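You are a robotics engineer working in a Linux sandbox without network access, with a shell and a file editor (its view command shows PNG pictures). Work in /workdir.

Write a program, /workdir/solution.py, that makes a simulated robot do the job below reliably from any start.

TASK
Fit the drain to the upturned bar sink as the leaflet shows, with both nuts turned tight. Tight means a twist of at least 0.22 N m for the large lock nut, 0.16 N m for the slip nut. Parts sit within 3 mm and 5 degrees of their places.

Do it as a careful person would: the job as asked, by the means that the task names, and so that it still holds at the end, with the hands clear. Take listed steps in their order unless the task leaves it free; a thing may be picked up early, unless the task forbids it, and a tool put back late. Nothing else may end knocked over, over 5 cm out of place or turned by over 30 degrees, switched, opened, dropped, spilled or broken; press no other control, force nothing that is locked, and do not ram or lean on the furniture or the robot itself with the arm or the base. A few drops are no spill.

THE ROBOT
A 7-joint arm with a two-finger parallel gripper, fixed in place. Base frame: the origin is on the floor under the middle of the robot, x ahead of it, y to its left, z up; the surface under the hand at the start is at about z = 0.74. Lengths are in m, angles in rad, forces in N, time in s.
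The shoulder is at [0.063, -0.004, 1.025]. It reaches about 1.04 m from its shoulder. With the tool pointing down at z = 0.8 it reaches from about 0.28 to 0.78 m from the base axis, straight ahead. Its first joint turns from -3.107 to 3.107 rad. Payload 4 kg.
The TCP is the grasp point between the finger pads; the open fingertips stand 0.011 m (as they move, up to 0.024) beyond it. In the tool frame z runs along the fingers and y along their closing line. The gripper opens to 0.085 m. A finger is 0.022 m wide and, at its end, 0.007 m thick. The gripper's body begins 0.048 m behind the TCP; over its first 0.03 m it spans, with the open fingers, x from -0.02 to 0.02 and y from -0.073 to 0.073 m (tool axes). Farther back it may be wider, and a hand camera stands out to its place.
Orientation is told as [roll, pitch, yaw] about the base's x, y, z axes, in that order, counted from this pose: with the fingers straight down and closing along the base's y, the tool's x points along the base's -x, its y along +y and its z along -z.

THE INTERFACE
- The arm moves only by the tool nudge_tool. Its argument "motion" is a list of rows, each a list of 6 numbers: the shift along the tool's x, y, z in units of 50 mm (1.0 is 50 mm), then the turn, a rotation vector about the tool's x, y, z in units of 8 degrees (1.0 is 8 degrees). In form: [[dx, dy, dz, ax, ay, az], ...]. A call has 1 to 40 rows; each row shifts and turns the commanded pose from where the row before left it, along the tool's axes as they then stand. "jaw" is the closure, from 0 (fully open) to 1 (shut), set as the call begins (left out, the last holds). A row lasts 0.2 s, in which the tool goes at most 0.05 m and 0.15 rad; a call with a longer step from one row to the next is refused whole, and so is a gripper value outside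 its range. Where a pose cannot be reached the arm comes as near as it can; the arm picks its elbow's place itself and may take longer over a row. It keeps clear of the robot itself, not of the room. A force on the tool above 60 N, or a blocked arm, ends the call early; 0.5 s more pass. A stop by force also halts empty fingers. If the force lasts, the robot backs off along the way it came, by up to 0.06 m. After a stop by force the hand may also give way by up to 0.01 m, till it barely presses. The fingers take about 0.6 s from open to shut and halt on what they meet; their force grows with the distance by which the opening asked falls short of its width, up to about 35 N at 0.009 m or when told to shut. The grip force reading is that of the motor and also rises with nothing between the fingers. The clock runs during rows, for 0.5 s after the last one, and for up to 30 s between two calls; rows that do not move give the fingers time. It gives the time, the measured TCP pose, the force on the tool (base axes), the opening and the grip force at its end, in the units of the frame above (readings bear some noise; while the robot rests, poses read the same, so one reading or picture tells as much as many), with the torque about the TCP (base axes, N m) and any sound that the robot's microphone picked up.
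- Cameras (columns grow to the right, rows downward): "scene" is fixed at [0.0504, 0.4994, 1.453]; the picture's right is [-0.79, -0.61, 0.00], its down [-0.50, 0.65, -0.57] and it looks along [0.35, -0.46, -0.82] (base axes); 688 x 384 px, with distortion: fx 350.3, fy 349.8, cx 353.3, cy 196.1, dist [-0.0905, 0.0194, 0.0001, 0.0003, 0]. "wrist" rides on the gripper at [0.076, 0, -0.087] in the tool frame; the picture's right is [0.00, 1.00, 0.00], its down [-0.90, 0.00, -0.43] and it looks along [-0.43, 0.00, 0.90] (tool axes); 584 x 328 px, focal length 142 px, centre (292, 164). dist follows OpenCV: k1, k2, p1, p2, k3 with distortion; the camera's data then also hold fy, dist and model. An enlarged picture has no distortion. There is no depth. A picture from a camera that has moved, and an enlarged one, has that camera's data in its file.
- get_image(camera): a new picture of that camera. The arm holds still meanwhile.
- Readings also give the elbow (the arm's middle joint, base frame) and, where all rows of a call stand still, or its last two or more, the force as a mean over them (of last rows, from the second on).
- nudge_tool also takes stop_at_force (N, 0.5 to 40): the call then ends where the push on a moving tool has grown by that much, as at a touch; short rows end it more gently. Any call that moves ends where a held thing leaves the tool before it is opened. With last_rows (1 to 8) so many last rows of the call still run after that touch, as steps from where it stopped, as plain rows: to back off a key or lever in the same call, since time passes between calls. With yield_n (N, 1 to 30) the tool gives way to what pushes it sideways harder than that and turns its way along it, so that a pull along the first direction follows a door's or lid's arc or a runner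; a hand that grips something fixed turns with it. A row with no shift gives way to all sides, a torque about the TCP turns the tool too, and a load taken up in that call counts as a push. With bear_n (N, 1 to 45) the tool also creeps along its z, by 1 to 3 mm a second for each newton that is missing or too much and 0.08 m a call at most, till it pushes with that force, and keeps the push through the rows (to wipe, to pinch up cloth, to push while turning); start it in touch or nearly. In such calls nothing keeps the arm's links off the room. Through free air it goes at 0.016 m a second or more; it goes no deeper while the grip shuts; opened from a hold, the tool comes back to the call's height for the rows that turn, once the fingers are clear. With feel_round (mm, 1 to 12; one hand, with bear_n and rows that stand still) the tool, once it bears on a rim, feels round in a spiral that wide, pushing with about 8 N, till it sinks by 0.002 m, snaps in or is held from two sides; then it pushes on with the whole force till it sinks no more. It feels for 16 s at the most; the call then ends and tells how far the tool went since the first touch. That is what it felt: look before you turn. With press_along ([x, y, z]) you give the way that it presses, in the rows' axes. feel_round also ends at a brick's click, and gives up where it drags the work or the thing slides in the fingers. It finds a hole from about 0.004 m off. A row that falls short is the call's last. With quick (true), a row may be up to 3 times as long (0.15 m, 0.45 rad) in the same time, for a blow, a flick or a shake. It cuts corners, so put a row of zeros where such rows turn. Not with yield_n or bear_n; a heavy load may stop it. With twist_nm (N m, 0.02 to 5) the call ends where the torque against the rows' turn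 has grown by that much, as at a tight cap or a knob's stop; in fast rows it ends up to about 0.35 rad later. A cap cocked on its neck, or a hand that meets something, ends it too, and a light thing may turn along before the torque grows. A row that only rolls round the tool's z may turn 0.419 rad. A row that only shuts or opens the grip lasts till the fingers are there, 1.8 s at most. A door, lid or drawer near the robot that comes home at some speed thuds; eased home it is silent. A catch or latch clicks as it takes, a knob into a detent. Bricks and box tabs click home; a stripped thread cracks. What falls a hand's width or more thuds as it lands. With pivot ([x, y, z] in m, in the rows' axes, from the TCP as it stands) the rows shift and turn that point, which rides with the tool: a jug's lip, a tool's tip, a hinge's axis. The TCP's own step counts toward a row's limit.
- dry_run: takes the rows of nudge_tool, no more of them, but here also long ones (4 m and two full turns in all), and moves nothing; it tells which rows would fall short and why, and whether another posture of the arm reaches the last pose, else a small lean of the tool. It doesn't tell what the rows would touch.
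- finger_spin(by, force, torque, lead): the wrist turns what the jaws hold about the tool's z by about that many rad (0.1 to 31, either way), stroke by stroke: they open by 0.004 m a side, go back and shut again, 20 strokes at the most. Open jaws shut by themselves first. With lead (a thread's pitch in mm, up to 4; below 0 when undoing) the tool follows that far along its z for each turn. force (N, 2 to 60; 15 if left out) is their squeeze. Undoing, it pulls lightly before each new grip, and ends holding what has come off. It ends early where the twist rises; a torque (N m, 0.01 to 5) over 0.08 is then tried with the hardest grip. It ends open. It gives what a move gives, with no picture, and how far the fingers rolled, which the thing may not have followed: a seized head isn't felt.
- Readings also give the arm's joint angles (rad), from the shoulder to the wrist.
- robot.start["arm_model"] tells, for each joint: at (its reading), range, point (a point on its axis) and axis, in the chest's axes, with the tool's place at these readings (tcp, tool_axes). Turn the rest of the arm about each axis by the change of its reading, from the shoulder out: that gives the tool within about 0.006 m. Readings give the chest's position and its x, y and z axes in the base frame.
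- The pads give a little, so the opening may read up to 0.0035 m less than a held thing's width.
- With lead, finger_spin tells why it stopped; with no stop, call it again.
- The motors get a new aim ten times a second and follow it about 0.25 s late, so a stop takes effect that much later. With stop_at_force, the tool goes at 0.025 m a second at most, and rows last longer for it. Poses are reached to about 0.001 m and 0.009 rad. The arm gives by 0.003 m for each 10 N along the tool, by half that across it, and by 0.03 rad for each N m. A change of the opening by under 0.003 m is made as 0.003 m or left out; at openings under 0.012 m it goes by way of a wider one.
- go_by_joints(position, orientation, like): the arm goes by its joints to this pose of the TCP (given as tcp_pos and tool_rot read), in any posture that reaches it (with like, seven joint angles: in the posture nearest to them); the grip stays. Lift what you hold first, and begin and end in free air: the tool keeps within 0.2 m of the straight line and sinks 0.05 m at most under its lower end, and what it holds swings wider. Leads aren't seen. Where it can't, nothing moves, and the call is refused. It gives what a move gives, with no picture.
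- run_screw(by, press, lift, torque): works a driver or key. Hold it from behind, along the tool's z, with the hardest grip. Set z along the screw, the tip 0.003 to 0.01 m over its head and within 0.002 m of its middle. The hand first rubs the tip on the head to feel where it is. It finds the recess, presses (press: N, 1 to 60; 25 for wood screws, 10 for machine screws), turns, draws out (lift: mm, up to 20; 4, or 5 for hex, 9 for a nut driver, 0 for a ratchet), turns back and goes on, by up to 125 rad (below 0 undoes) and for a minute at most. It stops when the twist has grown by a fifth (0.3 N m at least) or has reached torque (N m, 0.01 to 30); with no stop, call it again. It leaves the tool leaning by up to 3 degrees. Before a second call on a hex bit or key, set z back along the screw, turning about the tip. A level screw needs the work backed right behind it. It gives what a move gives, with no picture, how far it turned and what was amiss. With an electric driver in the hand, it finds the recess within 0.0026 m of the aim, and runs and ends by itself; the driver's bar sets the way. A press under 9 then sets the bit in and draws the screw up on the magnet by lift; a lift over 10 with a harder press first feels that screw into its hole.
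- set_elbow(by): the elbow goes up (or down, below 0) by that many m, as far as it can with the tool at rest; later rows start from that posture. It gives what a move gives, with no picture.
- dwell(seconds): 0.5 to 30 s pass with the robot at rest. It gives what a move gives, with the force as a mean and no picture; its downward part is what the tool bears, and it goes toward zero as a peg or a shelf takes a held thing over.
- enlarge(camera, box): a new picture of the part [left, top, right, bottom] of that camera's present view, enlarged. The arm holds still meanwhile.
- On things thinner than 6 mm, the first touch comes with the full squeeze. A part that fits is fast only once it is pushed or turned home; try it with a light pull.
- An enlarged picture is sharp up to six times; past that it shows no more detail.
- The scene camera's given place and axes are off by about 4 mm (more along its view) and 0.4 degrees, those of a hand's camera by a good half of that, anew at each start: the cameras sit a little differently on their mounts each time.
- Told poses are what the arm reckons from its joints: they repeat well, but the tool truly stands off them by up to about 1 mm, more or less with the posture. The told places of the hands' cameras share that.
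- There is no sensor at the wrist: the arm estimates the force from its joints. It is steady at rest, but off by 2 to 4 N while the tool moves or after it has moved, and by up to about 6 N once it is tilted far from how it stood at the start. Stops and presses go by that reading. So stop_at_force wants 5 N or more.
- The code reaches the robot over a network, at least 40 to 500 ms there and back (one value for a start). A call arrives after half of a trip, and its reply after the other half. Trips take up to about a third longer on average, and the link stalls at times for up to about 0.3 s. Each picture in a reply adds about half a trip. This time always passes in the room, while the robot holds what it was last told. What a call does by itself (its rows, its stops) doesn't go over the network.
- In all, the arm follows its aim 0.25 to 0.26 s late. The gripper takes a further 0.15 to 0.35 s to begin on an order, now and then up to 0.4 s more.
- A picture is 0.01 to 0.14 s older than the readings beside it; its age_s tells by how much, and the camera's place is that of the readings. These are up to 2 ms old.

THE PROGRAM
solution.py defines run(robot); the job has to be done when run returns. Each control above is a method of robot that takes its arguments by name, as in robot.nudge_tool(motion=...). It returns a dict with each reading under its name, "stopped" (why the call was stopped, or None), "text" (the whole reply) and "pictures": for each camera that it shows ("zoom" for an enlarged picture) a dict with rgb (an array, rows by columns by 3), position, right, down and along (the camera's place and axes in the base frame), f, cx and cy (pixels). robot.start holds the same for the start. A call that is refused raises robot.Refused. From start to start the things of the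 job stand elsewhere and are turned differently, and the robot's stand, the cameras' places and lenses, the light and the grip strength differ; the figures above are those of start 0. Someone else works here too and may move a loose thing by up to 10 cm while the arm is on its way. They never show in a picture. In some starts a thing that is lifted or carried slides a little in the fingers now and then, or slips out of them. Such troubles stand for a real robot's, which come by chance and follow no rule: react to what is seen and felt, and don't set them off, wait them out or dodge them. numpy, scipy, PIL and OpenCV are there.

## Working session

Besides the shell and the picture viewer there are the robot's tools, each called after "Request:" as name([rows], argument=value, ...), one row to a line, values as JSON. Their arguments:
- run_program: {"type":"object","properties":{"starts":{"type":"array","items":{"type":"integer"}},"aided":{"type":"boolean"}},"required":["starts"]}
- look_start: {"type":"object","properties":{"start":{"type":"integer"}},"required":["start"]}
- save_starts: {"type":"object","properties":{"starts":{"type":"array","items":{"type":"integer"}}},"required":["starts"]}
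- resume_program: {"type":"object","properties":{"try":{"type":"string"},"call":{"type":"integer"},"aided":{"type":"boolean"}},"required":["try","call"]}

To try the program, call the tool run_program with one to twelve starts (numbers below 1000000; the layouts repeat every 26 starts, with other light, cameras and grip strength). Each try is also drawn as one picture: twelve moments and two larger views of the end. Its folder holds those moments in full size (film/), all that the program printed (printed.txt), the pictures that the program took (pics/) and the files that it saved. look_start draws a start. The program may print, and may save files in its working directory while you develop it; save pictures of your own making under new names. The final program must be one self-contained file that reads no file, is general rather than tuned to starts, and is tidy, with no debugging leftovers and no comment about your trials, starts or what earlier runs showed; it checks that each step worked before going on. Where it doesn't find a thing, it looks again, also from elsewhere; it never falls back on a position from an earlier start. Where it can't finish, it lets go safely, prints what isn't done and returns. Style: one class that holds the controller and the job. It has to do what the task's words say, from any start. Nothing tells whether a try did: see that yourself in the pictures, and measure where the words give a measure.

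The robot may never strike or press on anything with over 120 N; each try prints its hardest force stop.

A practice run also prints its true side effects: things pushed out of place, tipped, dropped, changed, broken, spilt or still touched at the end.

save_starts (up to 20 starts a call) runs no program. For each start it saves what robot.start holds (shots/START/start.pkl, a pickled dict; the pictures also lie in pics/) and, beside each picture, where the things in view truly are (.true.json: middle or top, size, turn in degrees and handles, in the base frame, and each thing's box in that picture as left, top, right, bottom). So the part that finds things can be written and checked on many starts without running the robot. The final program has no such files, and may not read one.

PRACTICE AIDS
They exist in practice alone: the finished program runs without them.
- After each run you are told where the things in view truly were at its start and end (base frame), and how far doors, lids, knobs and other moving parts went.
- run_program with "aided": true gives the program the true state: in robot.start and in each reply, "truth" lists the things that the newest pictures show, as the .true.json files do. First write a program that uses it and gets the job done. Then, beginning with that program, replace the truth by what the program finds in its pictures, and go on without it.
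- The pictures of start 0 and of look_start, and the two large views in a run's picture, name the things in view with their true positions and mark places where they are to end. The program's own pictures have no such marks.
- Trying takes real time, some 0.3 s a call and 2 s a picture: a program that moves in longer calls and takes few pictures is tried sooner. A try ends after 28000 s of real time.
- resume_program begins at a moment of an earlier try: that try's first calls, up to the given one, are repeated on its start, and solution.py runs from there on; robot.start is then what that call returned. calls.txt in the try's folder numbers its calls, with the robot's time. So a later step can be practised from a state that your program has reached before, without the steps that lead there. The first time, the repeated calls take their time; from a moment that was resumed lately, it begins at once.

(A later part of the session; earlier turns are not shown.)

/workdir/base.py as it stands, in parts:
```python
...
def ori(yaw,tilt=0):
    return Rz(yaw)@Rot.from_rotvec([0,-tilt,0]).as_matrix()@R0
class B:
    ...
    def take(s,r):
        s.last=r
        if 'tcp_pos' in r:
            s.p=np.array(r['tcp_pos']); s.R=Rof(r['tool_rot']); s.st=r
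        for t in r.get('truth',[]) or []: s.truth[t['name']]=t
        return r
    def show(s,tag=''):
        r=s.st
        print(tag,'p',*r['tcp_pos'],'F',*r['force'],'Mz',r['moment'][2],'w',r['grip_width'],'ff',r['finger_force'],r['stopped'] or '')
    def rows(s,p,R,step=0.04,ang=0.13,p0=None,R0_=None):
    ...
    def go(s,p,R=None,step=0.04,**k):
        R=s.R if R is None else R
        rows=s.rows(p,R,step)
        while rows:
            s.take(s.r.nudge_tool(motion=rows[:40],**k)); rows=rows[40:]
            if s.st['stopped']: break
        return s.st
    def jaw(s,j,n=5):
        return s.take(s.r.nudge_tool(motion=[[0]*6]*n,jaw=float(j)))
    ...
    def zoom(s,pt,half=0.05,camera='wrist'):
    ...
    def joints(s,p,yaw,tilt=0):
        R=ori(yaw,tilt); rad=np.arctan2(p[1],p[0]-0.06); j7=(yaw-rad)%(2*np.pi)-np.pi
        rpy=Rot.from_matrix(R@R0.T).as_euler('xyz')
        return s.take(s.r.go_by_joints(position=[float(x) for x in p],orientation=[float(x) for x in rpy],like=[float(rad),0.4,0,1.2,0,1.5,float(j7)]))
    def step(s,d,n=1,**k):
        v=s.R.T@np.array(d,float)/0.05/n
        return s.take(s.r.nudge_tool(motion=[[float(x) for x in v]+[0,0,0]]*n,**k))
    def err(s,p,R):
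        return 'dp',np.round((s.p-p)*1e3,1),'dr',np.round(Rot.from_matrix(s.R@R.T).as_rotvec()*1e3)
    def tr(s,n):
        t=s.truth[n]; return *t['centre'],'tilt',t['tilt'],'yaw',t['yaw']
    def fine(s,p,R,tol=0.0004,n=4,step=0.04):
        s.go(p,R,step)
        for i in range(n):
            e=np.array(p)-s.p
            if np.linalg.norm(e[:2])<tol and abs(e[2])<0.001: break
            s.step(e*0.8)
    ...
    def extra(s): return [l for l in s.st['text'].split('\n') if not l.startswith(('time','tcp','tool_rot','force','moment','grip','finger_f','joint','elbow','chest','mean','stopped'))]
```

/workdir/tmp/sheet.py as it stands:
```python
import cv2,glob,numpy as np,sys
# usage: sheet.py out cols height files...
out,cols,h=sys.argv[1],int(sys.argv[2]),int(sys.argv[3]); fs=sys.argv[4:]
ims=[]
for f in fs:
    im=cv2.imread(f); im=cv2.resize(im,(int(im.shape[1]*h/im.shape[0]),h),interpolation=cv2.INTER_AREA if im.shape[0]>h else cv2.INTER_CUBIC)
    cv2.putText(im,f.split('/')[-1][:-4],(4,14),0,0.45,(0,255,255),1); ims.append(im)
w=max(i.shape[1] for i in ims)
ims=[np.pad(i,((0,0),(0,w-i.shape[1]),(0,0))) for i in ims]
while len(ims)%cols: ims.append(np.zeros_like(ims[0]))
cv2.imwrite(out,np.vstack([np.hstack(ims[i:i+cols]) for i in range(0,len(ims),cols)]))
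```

Request:
resume_program(try="runs/015_start22", call=247, aided=true)

```text
start 22: the program ran to its end; ended at 417 s after 31 calls; force stops 0; side effects: none; picture: runs/016_start22/film.png
truly, at the start (base frame, m): rubber gasket middle [0.515, 0.015, 0.764], turned -90.0 degrees; fiber ring middle [0.605, 0.015, 0.763], turned -90.0 degrees; collared washer middle [0.511, -0.482, 0.761], turned 100.0 degrees; flanged tailpiece middle [0.732, -0.399, 0.791], turned 75.0 degrees; large lock nut middle [0.695, 0.015, 0.76], turned -90.0 degrees; slip nut middle [0.601, -0.455, 0.761], turned 26.0 degrees; upturned bar sink middle [0.605, -0.2, 0.822], turned -90.0 degrees
truly, at the end (base frame, m): rubber gasket middle [0.605, -0.2, 0.856], turned -92.0 degrees; fiber ring middle [0.604, -0.2, 0.859], turned -91.0 degrees; flanged tailpiece middle [0.605, -0.2, 0.93], turned 83.0 degrees; large lock nut middle [0.605, -0.2, 0.865], turned -100.0 degrees; slip nut middle [0.605, -0.2, 0.896], turned 48.0 degrees; upturned bar sink middle [0.605, -0.2, 0.822], turned -91.0 degrees; sink drain board middle [0.605, -0.2, 0.752], turned -90.0 degrees; leaflet middle [0.877, -0.136, 0.873], turned -92.0 degrees
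 0.0476 ff 41.0 
 p 0.6049 -0.2016 0.99 F 0.3 -0.2 0.0 Mz 0.05 w 0.0476 ff 40.7 
     0.605 -0.202 0.973 tilt 0 yaw 46.0 | 0.605 -0.201 0.93 tilt 0 yaw 86.0
 p 0.6054 -0.2007 0.985 F -0.6 0.5 1.5 Mz 0.04 w 0.0476 ff 40.3 
     0.605 -0.201 0.968 tilt 0 yaw 46.0 | 0.605 -0.201 0.93 tilt 0 yaw 86.0
 p 0.6046 -0.2014 0.9802 F 1.4 3.2 3.7 Mz 0.01 w 0.0476 ff 40.8 
     0.605 -0.202 0.963 tilt 0 yaw 46.0 | 0.605 -0.201 0.931 tilt 0 yaw 86.0
 p 0.6055 -0.2008 0.9747 F -0.6 1.5 1.8 Mz 0.07 w 0.0476 ff 40.1 
     0.605 -0.201 0.958 tilt 0 yaw 46.0 | 0.605 -0.201 0.93 tilt 0 yaw 86.0
 p 0.6048 -0.2011 0.9695 F 0.3 1.8 1.8 Mz 0.05 w 0.0476 ff 40.7 
     0.605 -0.201 0.952 tilt 0 yaw 46.0 | 0.605 -0.201 0.93 tilt 0 yaw 86.0
 p 0.6047 -0.201 0.9644 F 0.0 1.2 0.7 Mz 0.06 w 0.0476 ff 40.7 
     0.605 -0.201 0.947 tilt 0 yaw 46.0 | 0.605 -0.201 0.93 tilt 0 yaw 86.0
 p 0.6048 -0.2011 0.9596 F 0.9 1.1 2.3 Mz 0.06 w 0.0476 ff 41.3 
     0.605 -0.201 0.943 tilt 0 yaw 46.0 | 0.605 -0.201 0.93 tilt 0 yaw 86.0
 p 0.6049 -0.2012 0.9548 F -0.6 2.3 3.5 Mz -0.03 w 0.0476 ff 40.7 
     0.605 -0.201 0.938 tilt 0 yaw 46.0 | 0.605 -0.201 0.93 tilt 0 yaw 86.0
 p 0.6048 -0.2012 0.9488 F -1.2 -1.2 4.7 Mz -0.08 w 0.0476 ff 40.0 
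     0.605 -0.201 0.932 tilt 0 yaw 46.0 | 0.605 -0.201 0.93 tilt 0 yaw 86.0
 p 0.6044 -0.2005 0.9439 F 2.2 -0.8 0.8 Mz -0.03 w 0.0476 ff 41.0 
     0.605 -0.201 0.927 tilt 0 yaw 46.0 | 0.605 -0.201 0.93 tilt 0 yaw 86.0
 p 0.6047 -0.2012 0.9393 F -0.5 1.3 0.0 Mz 0.15 w 0.0476 ff 40.7 
     0.605 -0.201 0.922 tilt 0 yaw 46.0 | 0.605 -0.201 0.93 tilt 0 yaw 86.0
 p 0.6044 -0.2004 0.9341 F -0.1 0.1 3.7 Mz 0.06 w 0.0476 ff 40.9 
     0.604 -0.201 0.917 tilt 0 yaw 46.0 | 0.605 -0.201 0.93 tilt 0 yaw 86.0
 p 0.6048 -0.2011 0.929 F 1.6 0.8 3.0 Mz 0.11 w 0.0476 ff 41.0 
     0.605 -0.201 0.912 tilt 0 yaw 46.0 | 0.605 -0.201 0.93 tilt 0 yaw 86.0
 p 0.605 -0.2013 0.9237 F 0.9 1.4 0.9 Mz 0.08 w 0.0476 ff 40.4 
     0.605 -0.201 0.907 tilt 0 yaw 46.0 | 0.605 -0.201 0.93 tilt 0 yaw 86.0
 p 0.6047 -0.2011 0.9198 F 1.8 1.3 3.3 Mz 0.02 w 0.0476 ff 40.0 
     0.605 -0.201 0.903 tilt 0 yaw 46.0 | 0.605 -0.201 0.93 tilt 0 yaw 86.0
 p 0.6047 -0.201 0.9198 F -0.2 1.1 3.4 Mz 0.06 w 0.0476 ff 40.8 stopped in row 3: the force on the tool changed by as much as was asked; the commanded pose now lies on the row's line, as far along as the tool got
     0.605 -0.201 0.903 tilt 0 yaw 46.0 | 0.605 -0.201 0.93 tilt 0 yaw 86.0
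     0.605 -0.2 0.896 tilt 0 yaw 48.0 | 0.605 -0.2 0.93 tilt 0 yaw 83.0
```

```bash
cd /workdir; tail -3 runs/016_start22/calls.txt | tr '\n' ';'; python3 tmp/sheet.py tmp/a.png 3 300 $(ls runs/016_start22/pics/*zoom.png | tail -5)
```

```text
276 414.7 s nudge_tool;277 416.8 s nudge_tool;278 416.9 s enlarge;
```

View /workdir/tmp/a.png

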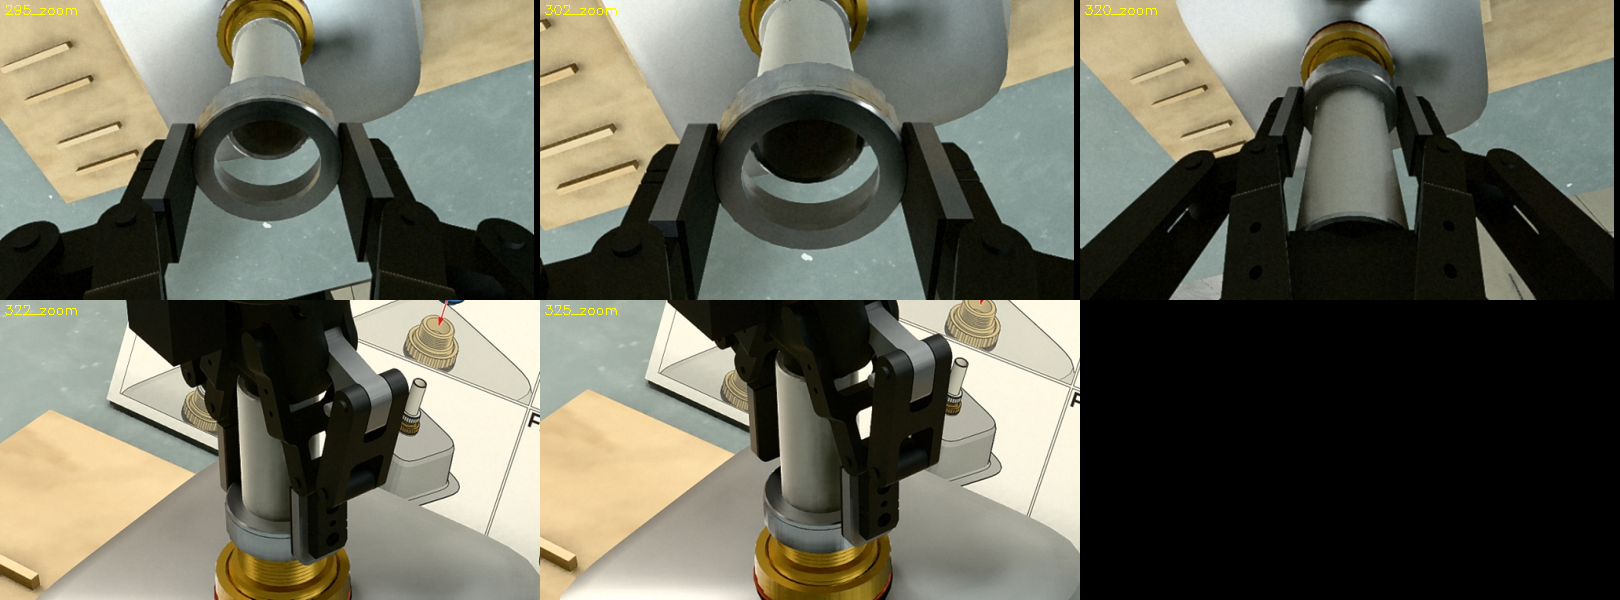

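```bash
cd /workdir
cat > e1.py <<'E'
def pose(head,lean): return ori(head+np.pi,-lean)
def run(robot):
    b=B(robot); S=np.array([0.605,-0.2,0.891]); G='slip nut'; T='flanged tailpiece'
    b.zoom(S+[0,0,0.03],0.06); b.step([0,0,0.1],4)
    rad=np.arctan2(S[1],S[0]-0.06); L=np.radians(35); g=np.array([0.001,0,0.013]); A=1.5
    def at(h,z): R=pose(h,L); return np.array([0.605,-0.2002,z])-R@g,R
    def arc(h0,h1,z0,z1,per=0.12,**k):
        n=int(np.ceil(abs(h1-h0)/per)); rows=[]; p,R=at(h0,z0)
        for i in range(1,n+1):
            q,Q=at(h0+(h1-h0)*i/n,z0+(z1-z0)*i/n); rows+=b.rows(q,Q,ang=0.15,p0=p,R0_=R); p,R=q,Q
        return b.take(robot.nudge_tool(motion=rows,**k))
    z=0.896; p,R=at(rad+A,z)
    b.joints(p+[0,0,0.13]-0.05*R[:,2],rad+A+np.pi,-L); print(b.st['joint angles']); b.go(p-0.06*R[:,2],R); b.zoom(S+[0,0,0.03],0.06); b.fine(p,R,step=0.015); b.show(); b.zoom(S+[0,0,0.03],0.06); b.zoom(S+[0,0,0.03],0.06,'scene')
    for k in range(9):
        b.jaw(1,3); b.show('grip'); 
        for j in range(4):
            h=rad+A-j*A/2; z1=z-0.002*A/2/6.283
            arc(h,h-A/2,z,z1); z=z1; print('  ',*b.err(*at(h-A/2,z)),b.st['force'],b.st['moment'],*b.tr(G),b.st['stopped'] or '',b.extra())
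            if abs(b.st['moment'][2])>0.6: break
        if abs(b.st['moment'][2])>0.6: break
        b.jaw(1-0.06/0.085,3); arc(rad-A,rad+A,z,z); b.fine(*at(rad+A,z),n=1)
    b.zoom(S+[0,0,0.03],0.06); b.zoom(S+[0,0,0.03],0.06,'scene')
E
cat base.py e1.py > solution.py
```

```text
(no output)
```

Request:
resume_program(try="runs/016_start22", call=277, aided=true)

```text
start 22: the program ran to its end; ended at 553 s after 70 calls; force stops 0; side effects: drain slip nut is still touched; picture: runs/017_start22/film.png
truly, at the start (base frame, m): rubber gasket middle [0.515, 0.015, 0.764], turned -90.0 degrees; fiber ring middle [0.605, 0.015, 0.763], turned -90.0 degrees; collared washer middle [0.511, -0.482, 0.761], turned 100.0 degrees; flanged tailpiece middle [0.732, -0.399, 0.791], turned 75.0 degrees; large lock nut middle [0.695, 0.015, 0.76], turned -90.0 degrees; slip nut middle [0.601, -0.455, 0.761], turned 26.0 degrees; upturned bar sink middle [0.605, -0.2, 0.822], turned -90.0 degrees
truly, at the end (base frame, m): rubber gasket middle [0.605, -0.2, 0.856], turned -92.0 degrees; fiber ring middle [0.604, -0.2, 0.859], turned -91.0 degrees; collared washer middle [0.605, -0.2, 0.892], turned 125.0 degrees; flanged tailpiece middle [0.604, -0.2, 0.93], turned 83.0 degrees; large lock nut middle [0.605, -0.2, 0.865], turned -100.0 degrees; slip nut middle [0.605, -0.2, 0.89], turned 48.0 degrees; upturned bar sink middle [0.605, -0.2, 0.822], turned -91.0 degrees; sink drain board middle [0.605, -0.2, 0.752], turned -90.0 degrees; leaflet middle [0.877, -0.136, 0.873], turned -92.0 degrees
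 0.6023 -0.2083 0.9052 F 1.3 1.2 4.4 Mz -0.07 w 0.048 ff 40.6 
   dp [ 0.6 -1.3  1.2] dr [ 2. -5. -4.] [4.4, -1.8, 4.4] [0.03, 0.52, 0.11] 0.605 -0.2 0.894 tilt 0 yaw 22.0  []
   dp [ 0.4 -1.6  1.3] dr [-2. -7. -8.] [2.8, 1.0, 4.4] [-0.41, 0.13, -0.12] 0.605 -0.2 0.894 tilt 0 yaw -21.0  []
   dp [ 1.1 -0.3  2.7] dr [-2. -7.  5.] [2.1, 1.1, 5.8] [-0.13, 0.26, -0.14] 0.605 -0.2 0.894 tilt 0 yaw -64.0  []
   dp [1.2 0.3 1.6] dr [-1. -4.  3.] [0.5, 1.4, 6.5] [0.09, -0.28, 0.06] 0.605 -0.2 0.893 tilt 0 yaw -107.0  []
grip p 0.6023 -0.2082 0.9036 F 1.0 0.1 -0.2 Mz -0.3 w 0.0476 ff 40.7 
   dp [ 0.7 -1.5  0.3] dr [ 2.  1. -4.] [4.8, -0.7, 3.9] [-0.17, 0.76, 0.09] 0.605 -0.2 0.893 tilt 0 yaw -150.0  []
   dp [ 0.3 -1.6  0.9] dr [-0. -0. -4.] [2.3, -0.2, 3.2] [-0.36, 0.38, -0.12] 0.605 -0.2 0.893 tilt 0 yaw 168.0  []
   dp [ 1.2 -0.5  1.6] dr [ 5. -0. -0.] [4.0, 0.7, 4.2] [-0.11, 0.23, -0.03] 0.605 -0.2 0.893 tilt 0 yaw 125.0  []
   dp [1.  0.7 0.7] dr [-0. -1.  4.] [1.8, 2.6, 6.8] [-0.15, -0.05, -0.02] 0.605 -0.2 0.892 tilt 0 yaw 82.0  []
grip p 0.6022 -0.2078 0.9027 F 1.0 -0.5 1.7 Mz 0.09 w 0.0464 ff 40.2 
   dp [ 1.  -1.   0.2] dr [ 2.  1. -3.] [4.8, 0.2, 3.7] [-0.17, 0.6, 0.01] 0.605 -0.2 0.892 tilt 0 yaw 39.0  []
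   dp [ 0.9 -1.6  0.3] dr [ 0. -4. -2.] [3.4, -2.2, 3.9] [0.19, 0.34, 0.11] 0.605 -0.2 0.892 tilt 0 yaw -4.0  []
   dp [ 1.4 -0.5  1.4] dr [-0. -5. -4.] [1.3, -1.4, 3.9] [0.12, -0.02, 0.12] 0.605 -0.2 0.892 tilt 0 yaw -47.0  []
   dp [1.  0.3 0.6] dr [ 1. -3. -2.] [0.9, 2.3, 5.3] [-0.08, 0.01, 0.06] 0.605 -0.2 0.892 tilt 0 yaw -90.0  []
grip p 0.6021 -0.2081 0.9019 F 2.4 1.3 1.4 Mz -0.04 w 0.0476 ff 41.2 
   dp [ 0.4 -1.2  0.5] dr [ 4. -2. -3.] [3.5, 0.7, 5.0] [-0.42, 0.54, -0.02] 0.605 -0.2 0.891 tilt 0 yaw -133.0  []
   dp [ 0.5 -1.4  0.7] dr [ 2. -1. -6.] [2.3, 0.0, 2.4] [-0.52, -0.1, -0.23] 0.605 -0.2 0.891 tilt 0 yaw -176.0  []
   dp [ 1.3 -0.3  1.8] dr [ 4. -3. -2.] [3.8, 2.0, 4.9] [-0.15, 0.19, -0.13] 0.605 -0.2 0.891 tilt 0 yaw 141.0  []
   dp [1.  0.6 1.1] dr [ 4. -4.  2.] [5.2, 0.2, 5.0] [-0.17, 0.17, -0.2] 0.605 -0.2 0.891 tilt 0 yaw 98.0  []
grip p 0.6021 -0.208 0.9002 F 2.3 -0.8 1.5 Mz 0.15 w 0.048 ff 40.5 
   dp [ 0.4 -1.  -0.3] dr [ 0. -0.  3.] [4.5, -3.0, 2.2] [0.13, 0.38, 0.46] 0.605 -0.2 0.89 tilt 0 yaw 56.0  []
   dp [ 0.7 -1.6 -0.7] dr [-4. -2.  2.] [3.4, -2.6, 1.7] [-0.26, 0.2, 0.16] 0.605 -0.2 0.89 tilt 0 yaw 48.0  []
   dp [-0.2  1.8 -0. ] dr [ 4.  4. 29.] [-0.3, 2.1, 4.5] [-0.03, 0.27, 0.76] 0.605 -0.2 0.89 tilt 0 yaw 48.0  []
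```

```bash
cd /workdir
cat > motion.py <<'E'
import numpy as np, cv2
from scipy.spatial.transform import Rotation as Rot
DOWN=np.diag([-1.,1.,-1.]); UP=np.array([0,0,1.]); SHOULDER=np.array([0.06,0,1.025])
CAMERA_AT=np.array([0.0756,0,-0.0865]); CAMERA_AXES=np.array([[0,1,0],[-0.9026,0,-0.4305],[-0.4305,0,0.9026]]).T
def turn(v): return Rot.from_rotvec(v).as_matrix()
def attitude(h,l=0.): return turn([0,0,h])@turn([0,-l,0])@np.diag([1.,-1,-1])
def bearing(p): return float(np.arctan2(p[1]-SHOULDER[1],p[0]-SHOULDER[0]))
def wrap(a): return (a+np.pi)%(2*np.pi)-np.pi
class M:
    def __init__(s,robot):
        s.robot=robot; s.truth={}; s.read(robot.start); s.aim_p,s.aim_R=s.p.copy(),s.R.copy()
    def read(s,r):
        for t in r.get('truth') or []: s.truth[t['name']]=t
        if 'tcp_pos' in r:
            s.st=r; s.p=np.array(r['tcp_pos']); s.R=Rot.from_euler('xyz',r['tool_rot']).as_matrix()@DOWN; s.gap=r['grip_width']
        return r
    def move(s,p,R=None,step=0.04,rest=2):
        R=s.aim_R if R is None else R; p=np.array(p,float)
        rv=Rot.from_matrix(s.aim_R.T@R).as_rotvec(); d=p-s.aim_p
        n=int(max(1,np.ceil(np.linalg.norm(d)/step),np.ceil(np.linalg.norm(rv)/0.14)))
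        rows=[[*map(float,(s.aim_R@turn(rv*i/n)).T@d/n/0.05),*map(float,rv/n/np.radians(8))] for i in range(n)]+[[0]*6]*rest
        for i in range(0,len(rows),40): s.read(s.robot.nudge_tool(motion=rows[i:i+40]))
        s.aim_p,s.aim_R=p,R
        e=np.linalg.norm(s.p-p)
        if e>0.003 or s.st['stopped']: print('SHORT',e,s.st['text']); s.aim_p,s.aim_R=s.p.copy(),s.R.copy()
    def home(s,p,h,l=0.):
        R=attitude(h,l); a=bearing(p)
        s.read(s.robot.go_by_joints(position=list(map(float,p)),orientation=list(map(float,Rot.from_matrix(R@DOWN).as_euler('xyz'))),like=[a,0.4,0,1.2,0,1.5,float(wrap(h-a))]))
        s.aim_p,s.aim_R=np.array(p,float),R
    def jaws(s,w): s.read(s.robot.nudge_tool(motion=[[0]*6]*3,jaw=float(np.clip(1-w/0.085,0,1))))
    def snap(s,pt,half,tag):
        v=(np.array(pt)-s.p-s.R@CAMERA_AT)@(s.R@CAMERA_AXES); u,w=np.array([292,164])+142.5*v[:2]/v[2]; h=142.5*half/v[2]
        box=[max(0,u-h),max(0,w-h),min(584,u+h),min(328,w+h)]
        r=s.read(s.robot.enlarge(camera='wrist',box=list(map(float,box)))); s.keep(r['pictures']['zoom'],tag)
    def keep(s,pic,tag):
        import pickle
        s.n=getattr(s,'n',0)+1
        pickle.dump(dict(pic=pic,p=s.p,R=s.R,gap=s.gap,tag=tag,truth=dict(s.truth),q=s.st['joint angles']),open('d_%02d_%s.pkl'%(s.n,tag),'wb'))
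    def camera_over(s,pt,off,height,h,l):
        R=attitude(h,l); return np.array(pt)+off*np.array([np.cos(h),np.sin(h),0])+height*UP-R@CAMERA_AT,R
E
cat > e1.py <<'E'
def run(robot):
    b=M(robot); S=np.array([0.605,-0.2,0.891]); a=bearing(S); T=dict(b.truth)
    b.move([b.p[0],b.p[1],1.2]); b.home([0.5,-0.25,1.1],a); print(b.st['joint angles'],b.p)
    for h in (0.2,1.0,2.4):
        b.move([0.47,-0.3,1.0],attitude(h)); b.read(robot.enlarge(camera='scene',box=[230,0,470,260]))
    b.move([0.55,-0.2,1.05],attitude(a))
    for h,l in ((0,0),(1.9,0),(0,0),(-1.9,0),(-1.9,-0.5),(-1.0,0),(0,0.5),(1.0,0),(1.9,-0.5),(1.4,0.4)):
        R=attitude(a+h,l); b.move(S+[0,0,0.03]-0.02*R[:,0]-0.02*R[:,2],R); b.snap(S-[0,0,0.015],0.036,'drain'); print(b.st['joint angles'],np.round(b.p-b.aim_p,4))
    for n in ('rubber gasket','fiber ring','large lock nut','collared washer','slip nut','flanged tailpiece'):
        c=np.array(T[n]['centre']); top=T[n]['foot_top_z'][1]; r=bearing(c); far=n.startswith('flang')
        for k,(h,l) in enumerate(((0,0.45),(0.5,0.35),(-0.5,0.35)) if far else ((0,0),(0,0.4),(-1.2 if c[1]<-0.2 else 1.5,0),(-2.2 if c[1]<-0.2 else 2.4,0))):
            R=attitude(r+h,l); q=np.array([c[0],c[1],top+0.03])-0.01*R[:,0]-0.01*R[:,2]
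            b.move([b.p[0],b.p[1],0.95]); b.move([q[0]-0.03,q[1],0.95],R); b.move(q,R); b.snap(c,0.05 if far else 0.036,n.split()[-1] if 'nut' not in n else n.split()[-2])
E
cat motion.py e1.py > solution.py
```

```text
(no output)
```

Request:
run_program(starts=[22], aided=true)

```text
start 22: the program ran to its end; ended at 169 s after 121 calls; force stops 0; side effects: none; picture: runs/018_start22/film.png
truly, at the start (base frame, m): rubber gasket middle [0.515, 0.015, 0.764], turned -90.0 degrees; fiber ring middle [0.605, 0.015, 0.763], turned -90.0 degrees; collared washer middle [0.511, -0.482, 0.761], turned 100.0 degrees; flanged tailpiece middle [0.732, -0.399, 0.791], turned 75.0 degrees; large lock nut middle [0.695, 0.015, 0.76], turned -90.0 degrees; slip nut middle [0.601, -0.455, 0.761], turned 26.0 degrees; upturned bar sink middle [0.605, -0.2, 0.822], turned -90.0 degrees
truly, at the end (base frame, m): rubber gasket middle [0.515, 0.015, 0.764], turned -90.0 degrees; fiber ring middle [0.605, 0.015, 0.763], turned -90.0 degrees; collared washer middle [0.511, -0.482, 0.761], turned 100.0 degrees; flanged tailpiece middle [0.732, -0.399, 0.791], turned 75.0 degrees; large lock nut middle [0.695, 0.015, 0.76], turned -90.0 degrees; slip nut middle [0.601, -0.455, 0.761], turned 26.0 degrees; upturned bar sink middle [0.605, -0.2, 0.822], turned -90.0 degrees; sink drain board middle [0.605, -0.2, 0.752], turned -90.0 degrees; leaflet middle [0.877, -0.136, 0.873], turned -92.0 degrees
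t the tool's z of: [6.109, 0.0]
chest position: [-0.0001, -0.0, 1.0247]
chest axes: [[1.0, 0.0, 0.0], [0.0, 1.0, 0.0], [0.0, 0.0, 1.0]]
SHORT 0.2144938209061015 time: 165.2
tcp_pos: [0.5961, -0.2053, 0.9508]
tool_rot: [-0.014, -0.011, 0.298]
force: [2.2, 0.0, 2.0]
moment: [-0.17, 0.42, -0.08]
grip_width: 0.0852
finger_force: 0.0
joint angles: [-0.799, 1.384, -2.021, 1.143, 1.597, 2.046, 3.063]
elbow: [0.3368, -0.3059, 1.1079]
out of reach, approached as far as the arm can: row 1 (row 1: joint 6, 7 at its end (1 is at the shoulder); short by 0.01 m and 0.14 rad)
joints allow a turn about the tool's z of: [6.109, 0.0]
chest position: [-0.0001, -0.0, 1.0247]
chest axes: [[1.0, 0.0, 0.0], [0.0, 1.0, 0.0], [0.0, 0.0, 1.0]]
SHORT 0.24466258495999726 time: 166.0
tcp_pos: [0.5961, -0.2053, 0.9508]
tool_rot: [-0.014, -0.011, 0.298]
force: [2.2, 0.0, 1.9]
moment: [-0.17, 0.42, -0.09]
grip_width: 0.0852
finger_force: 0.1
joint angles: [-0.799, 1.384, -2.021, 1.143, 1.597, 2.046, 3.063]
elbow: [0.3368, -0.3059, 1.1079]
out of reach, approached as far as the arm can: row 1 (row 1: joint 6, 7 at its end (1 is at the shoulder); short by 0.012 m and 0.14 rad)
joints allow a turn about the tool's z of: [6.109, 0.0]
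chest position: [-0.0001, -0.0, 1.0247]
chest axes: [[1.0, 0.0, 0.0], [0.0, 1.0, 0.0], [0.0, 0.0, 1.0]]
SHORT 0.2081203185201501 time: 168.3
tcp_pos: [0.5961, -0.2051, 0.9497]
tool_rot: [-0.014, -0.011, 0.298]
force: [2.8, 1.9, 2.0]
moment: [-0.44, 0.5, -0.03]
grip_width: 0.0852
finger_force: 0.0
joint angles: [-0.808, 1.372, -1.99, 1.147, 1.569, 2.023, 3.061]
elbow: [0.334, -0.307, 1.114]
out of reach, approached as far as the arm can: row 1 (row 1: joint 6, 7 at its end (1 is at the shoulder); short by 0.015 m and 0.14 rad)
joints allow a turn about the tool's z of: [6.109, 0.0]
chest position: [-0.0001, -0.0, 1.0247]
chest axes: [[1.0, 0.0, 0.0], [0.0, 1.0, 0.0], [0.0, 0.0, 1.0]]
SHORT 0.23952610332110985 time: 169.2
tcp_pos: [0.5961, -0.2051, 0.9498]
tool_rot: [-0.014, -0.011, 0.298]
force: [2.8, 1.8, 2.0]
moment: [-0.44, 0.5, -0.03]
grip_width: 0.0852
finger_force: 0.1
joint angles: [-0.808, 1.372, -1.99, 1.147, 1.569, 2.023, 3.061]
elbow: [0.334, -0.307, 1.114]
out of reach, approached as far as the arm can: row 1 (row 1: joint 6, 7 at its end (1 is at the shoulder); short by 0.017 m and 0.122 rad)
joints allow a turn about the tool's z of: [6.109, 0.0]
chest position: [-0.0001, -0.0, 1.0247]
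chest axes: [[1.0, 0.0, 0.0], [0.0, 1.0, 0.0], [0.0, 0.0, 1.0]]
```

```bash
cd /workdir && ls && cat motion.py && cat e1.py && cat tmp/meas.py && cat tmp/sheet.py
```

```text
base.py
e1.py
motion.py
pics
runs
shots
solution.py
start0
tmp
import numpy as np, cv2
from scipy.spatial.transform import Rotation as Rot
DOWN=np.diag([-1.,1.,-1.]); UP=np.array([0,0,1.]); SHOULDER=np.array([0.06,0,1.025])
CAMERA_AT=np.array([0.0756,0,-0.0865]); CAMERA_AXES=np.array([[0,1,0],[-0.9026,0,-0.4305],[-0.4305,0,0.9026]]).T
def turn(v): return Rot.from_rotvec(v).as_matrix()
def attitude(h,l=0.): return turn([0,0,h])@turn([0,-l,0])@np.diag([1.,-1,-1])
def bearing(p): return float(np.arctan2(p[1]-SHOULDER[1],p[0]-SHOULDER[0]))
def wrap(a): return (a+np.pi)%(2*np.pi)-np.pi
class M:
    def __init__(s,robot):
        s.robot=robot; s.truth={}; s.read(robot.start); s.aim_p,s.aim_R=s.p.copy(),s.R.copy()
    def read(s,r):
        for t in r.get('truth') or []: s.truth[t['name']]=t
        if 'tcp_pos' in r:
            s.st=r; s.p=np.array(r['tcp_pos']); s.R=Rot.from_euler('xyz',r['tool_rot']).as_matrix()@DOWN; s.gap=r['grip_width']
        return r
    def move(s,p,R=None,step=0.04,rest=2):
        R=s.aim_R if R is None else R; p=np.array(p,float)
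        rv=Rot.from_matrix(s.aim_R.T@R).as_rotvec(); d=p-s.aim_p
        n=int(max(1,np.ceil(np.linalg.norm(d)/step),np.ceil(np.linalg.norm(rv)/0.14)))
        rows=[[*map(float,(s.aim_R@turn(rv*i/n)).T@d/n/0.05),*map(float,rv/n/np.radians(8))] for i in range(n)]+[[0]*6]*rest
        for i in range(0,len(rows),40): s.read(s.robot.nudge_tool(motion=rows[i:i+40]))
        s.aim_p,s.aim_R=p,R
        e=np.linalg.norm(s.p-p)
        if e>0.003 or s.st['stopped']: print('SHORT',e,s.st['text']); s.aim_p,s.aim_R=s.p.copy(),s.R.copy()
    def home(s,p,h,l=0.):
        R=attitude(h,l); a=bearing(p)
        s.read(s.robot.go_by_joints(position=list(map(float,p)),orientation=list(map(float,Rot.from_matrix(R@DOWN).as_euler('xyz'))),like=[a,0.4,0,1.2,0,1.5,float(wrap(h-a))]))
        s.aim_p,s.aim_R=np.array(p,float),R
    def jaws(s,w): s.read(s.robot.nudge_tool(motion=[[0]*6]*3,jaw=float(np.clip(1-w/0.085,0,1))))
    def snap(s,pt,half,tag):
        v=(np.array(pt)-s.p-s.R@CAMERA_AT)@(s.R@CAMERA_AXES); u,w=np.array([292,164])+142.5*v[:2]/v[2]; h=142.5*half/v[2]
        box=[max(0,u-h),max(0,w-h),min(584,u+h),min(328,w+h)]
        r=s.read(s.robot.enlarge(camera='wrist',box=list(map(float,box)))); s.keep(r['pictures']['zoom'],tag)
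    def keep(s,pic,tag):
        import pickle
        s.n=getattr(s,'n',0)+1
        pickle.dump(dict(pic=pic,p=s.p,R=s.R,gap=s.gap,tag=tag,truth=dict(s.truth),q=s.st['joint angles']),open('d_%02d_%s.pkl'%(s.n,tag),'wb'))
    def camera_over(s,pt,off,height,h,l):
        R=attitude(h,l); return np.array(pt)+off*np.array([np.cos(h),np.sin(h),0])+height*UP-R@CAMERA_AT,R
def run(robot):
    b=M(robot); S=np.array([0.605,-0.2,0.891]); a=bearing(S); T=dict(b.truth)
    b.move([b.p[0],b.p[1],1.2]); b.home([0.5,-0.25,1.1],a); print(b.st['joint angles'],b.p)
    for h in (0.2,1.0,2.4):
        b.move([0.47,-0.3,1.0],attitude(h)); b.read(robot.enlarge(camera='scene',box=[230,0,470,260]))
    b.move([0.55,-0.2,1.05],attitude(a))
    for h,l in ((0,0),(1.9,0),(0,0),(-1.9,0),(-1.9,-0.5),(-1.0,0),(0,0.5),(1.0,0),(1.9,-0.5),(1.4,0.4)):
        R=attitude(a+h,l); b.move(S+[0,0,0.03]-0.02*R[:,0]-0.02*R[:,2],R); b.snap(S-[0,0,0.015],0.036,'drain'); print(b.st['joint angles'],np.round(b.p-b.aim_p,4))
    for n in ('rubber gasket','fiber ring','large lock nut','collared washer','slip nut','flanged tailpiece'):
        c=np.array(T[n]['centre']); top=T[n]['foot_top_z'][1]; r=bearing(c); far=n.startswith('flang')
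        for k,(h,l) in enumerate(((0,0.45),(0.5,0.35),(-0.5,0.35)) if far else ((0,0),(0,0.4),(-1.2 if c[1]<-0.2 else 1.5,0),(-2.2 if c[1]<-0.2 else 2.4,0))):
            R=attitude(r+h,l); q=np.array([c[0],c[1],top+0.03])-0.01*R[:,0]-0.01*R[:,2]
            b.move([b.p[0],b.p[1],0.95]); b.move([q[0]-0.03,q[1],0.95],R); b.move(q,R); b.snap(c,0.05 if far else 0.036,n.split()[-1] if 'nut' not in n else n.split()[-2])
import cv2,json,numpy as np
from scipy.optimize import least_squares
from scipy.ndimage import map_coordinates, gaussian_filter
def load(f):
    c=json.load(open(f+'.json')); c={k:(np.array(v) if isinstance(v,list) else v) for k,v in c.items()}
    c['rgb']=cv2.imread(f+'.png')[:,:,::-1].copy(); return c
def proj(c,P):
    v=(P-c['position'])@np.array([c['right'],c['down'],c['along']]).T
    return np.stack([c['cx']+c['f']*v[...,0]/v[...,2],c['cy']+c['f']*v[...,1]/v[...,2]],-1)
def back(c,uv,z):
    uv=np.array(uv,float); d=c['along']+(uv[...,:1]-c['cx'])/c['f']*c['right']+(uv[...,1:]-c['cy'])/c['f']*c['down']
    return c['position']+d*((z-c['position'][2])/d[...,2:])
def fit(c,xy,r,z,a0=0,a1=360,win=0.0012):
    im=gaussian_filter(c['rgb'].astype(float),(1,1,0)); a=np.radians(np.linspace(a0,a1,90)); x=np.array([*xy,r])
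    for it in range(5):
        s=np.linspace(-win,win,41); rr=x[2]+s[None]
        P=np.stack([x[0]+rr*np.cos(a)[:,None],x[1]+rr*np.sin(a)[:,None],np.full((90,41),z)],-1); uv=proj(c,P)
        v=np.stack([map_coordinates(im[...,k],[uv[...,1],uv[...,0]],order=1) for k in range(3)],-1)
        g=np.linalg.norm(np.gradient(v,axis=1),axis=2); k=g.argmax(1); Q=P[np.arange(90),k,:2]
        f=lambda x:np.linalg.norm(Q-x[:2],axis=1)-x[2]
        x=least_squares(f,x,loss='cauchy',f_scale=1e-4,x_scale=1e-3).x; win=max(win*.7,0.0006)
    return x,np.median(np.abs(f(x)))
if __name__=='__main__':
  D='runs/005_start22/pics/'
  for f,z,pts in [('024',.766,[(180,155),(395,155),(202,152),(374,152)]),('030',.764,[(181,155),(395,155),(202,152),(374,152)]),
    ('036',.768,[(243,168),(333,168),(249,172),(327,172)]),('036',.7625,[(220,157),(355,157)]),('042',.829,[(220,270),(358,270),(231,272),(347,272)]),('042',.756,[(230,82),(349,82)]),
    ('048',.766,[(184,165),(399,165),(198,165),(385,165),(207,163),(380,163)]),('054',.769,[(203,172),(378,172),(228,175),(352,175)]),('060',.891,[(214,198),(364,198),(235,202),(343,202)])]:
    c=load(D+f+'_zoom')
    for i in range(0,len(pts),2):
        A,Bp=back(c,pts[i],z),back(c,pts[i+1],z); r=np.linalg.norm(A-Bp)/2
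        x,e=fit(c,(A+Bp)[:2]/2,r,z); print(f,z,'guess D %.1f fit'%(r*2e3),np.round(x[:2],4),'D %.2f'%(x[2]*2e3),'res %.3f'%(e*1e3))
import cv2,glob,numpy as np,sys
# usage: sheet.py out cols height files...
out,cols,h=sys.argv[1],int(sys.argv[2]),int(sys.argv[3]); fs=sys.argv[4:]
ims=[]
for f in fs:
    im=cv2.imread(f); im=cv2.resize(im,(int(im.shape[1]*h/im.shape[0]),h),interpolation=cv2.INTER_AREA if im.shape[0]>h else cv2.INTER_CUBIC)
    cv2.putText(im,f.split('/')[-1][:-4],(4,14),0,0.45,(0,255,255),1); ims.append(im)
w=max(i.shape[1] for i in ims)
ims=[np.pad(i,((0,0),(0,w-i.shape[1]),(0,0))) for i in ims]
while len(ims)%cols: ims.append(np.zeros_like(ims[0]))
cv2.imwrite(out,np.vstack([np.hstack(ims[i:i+cols]) for i in range(0,len(ims),cols)]))
```

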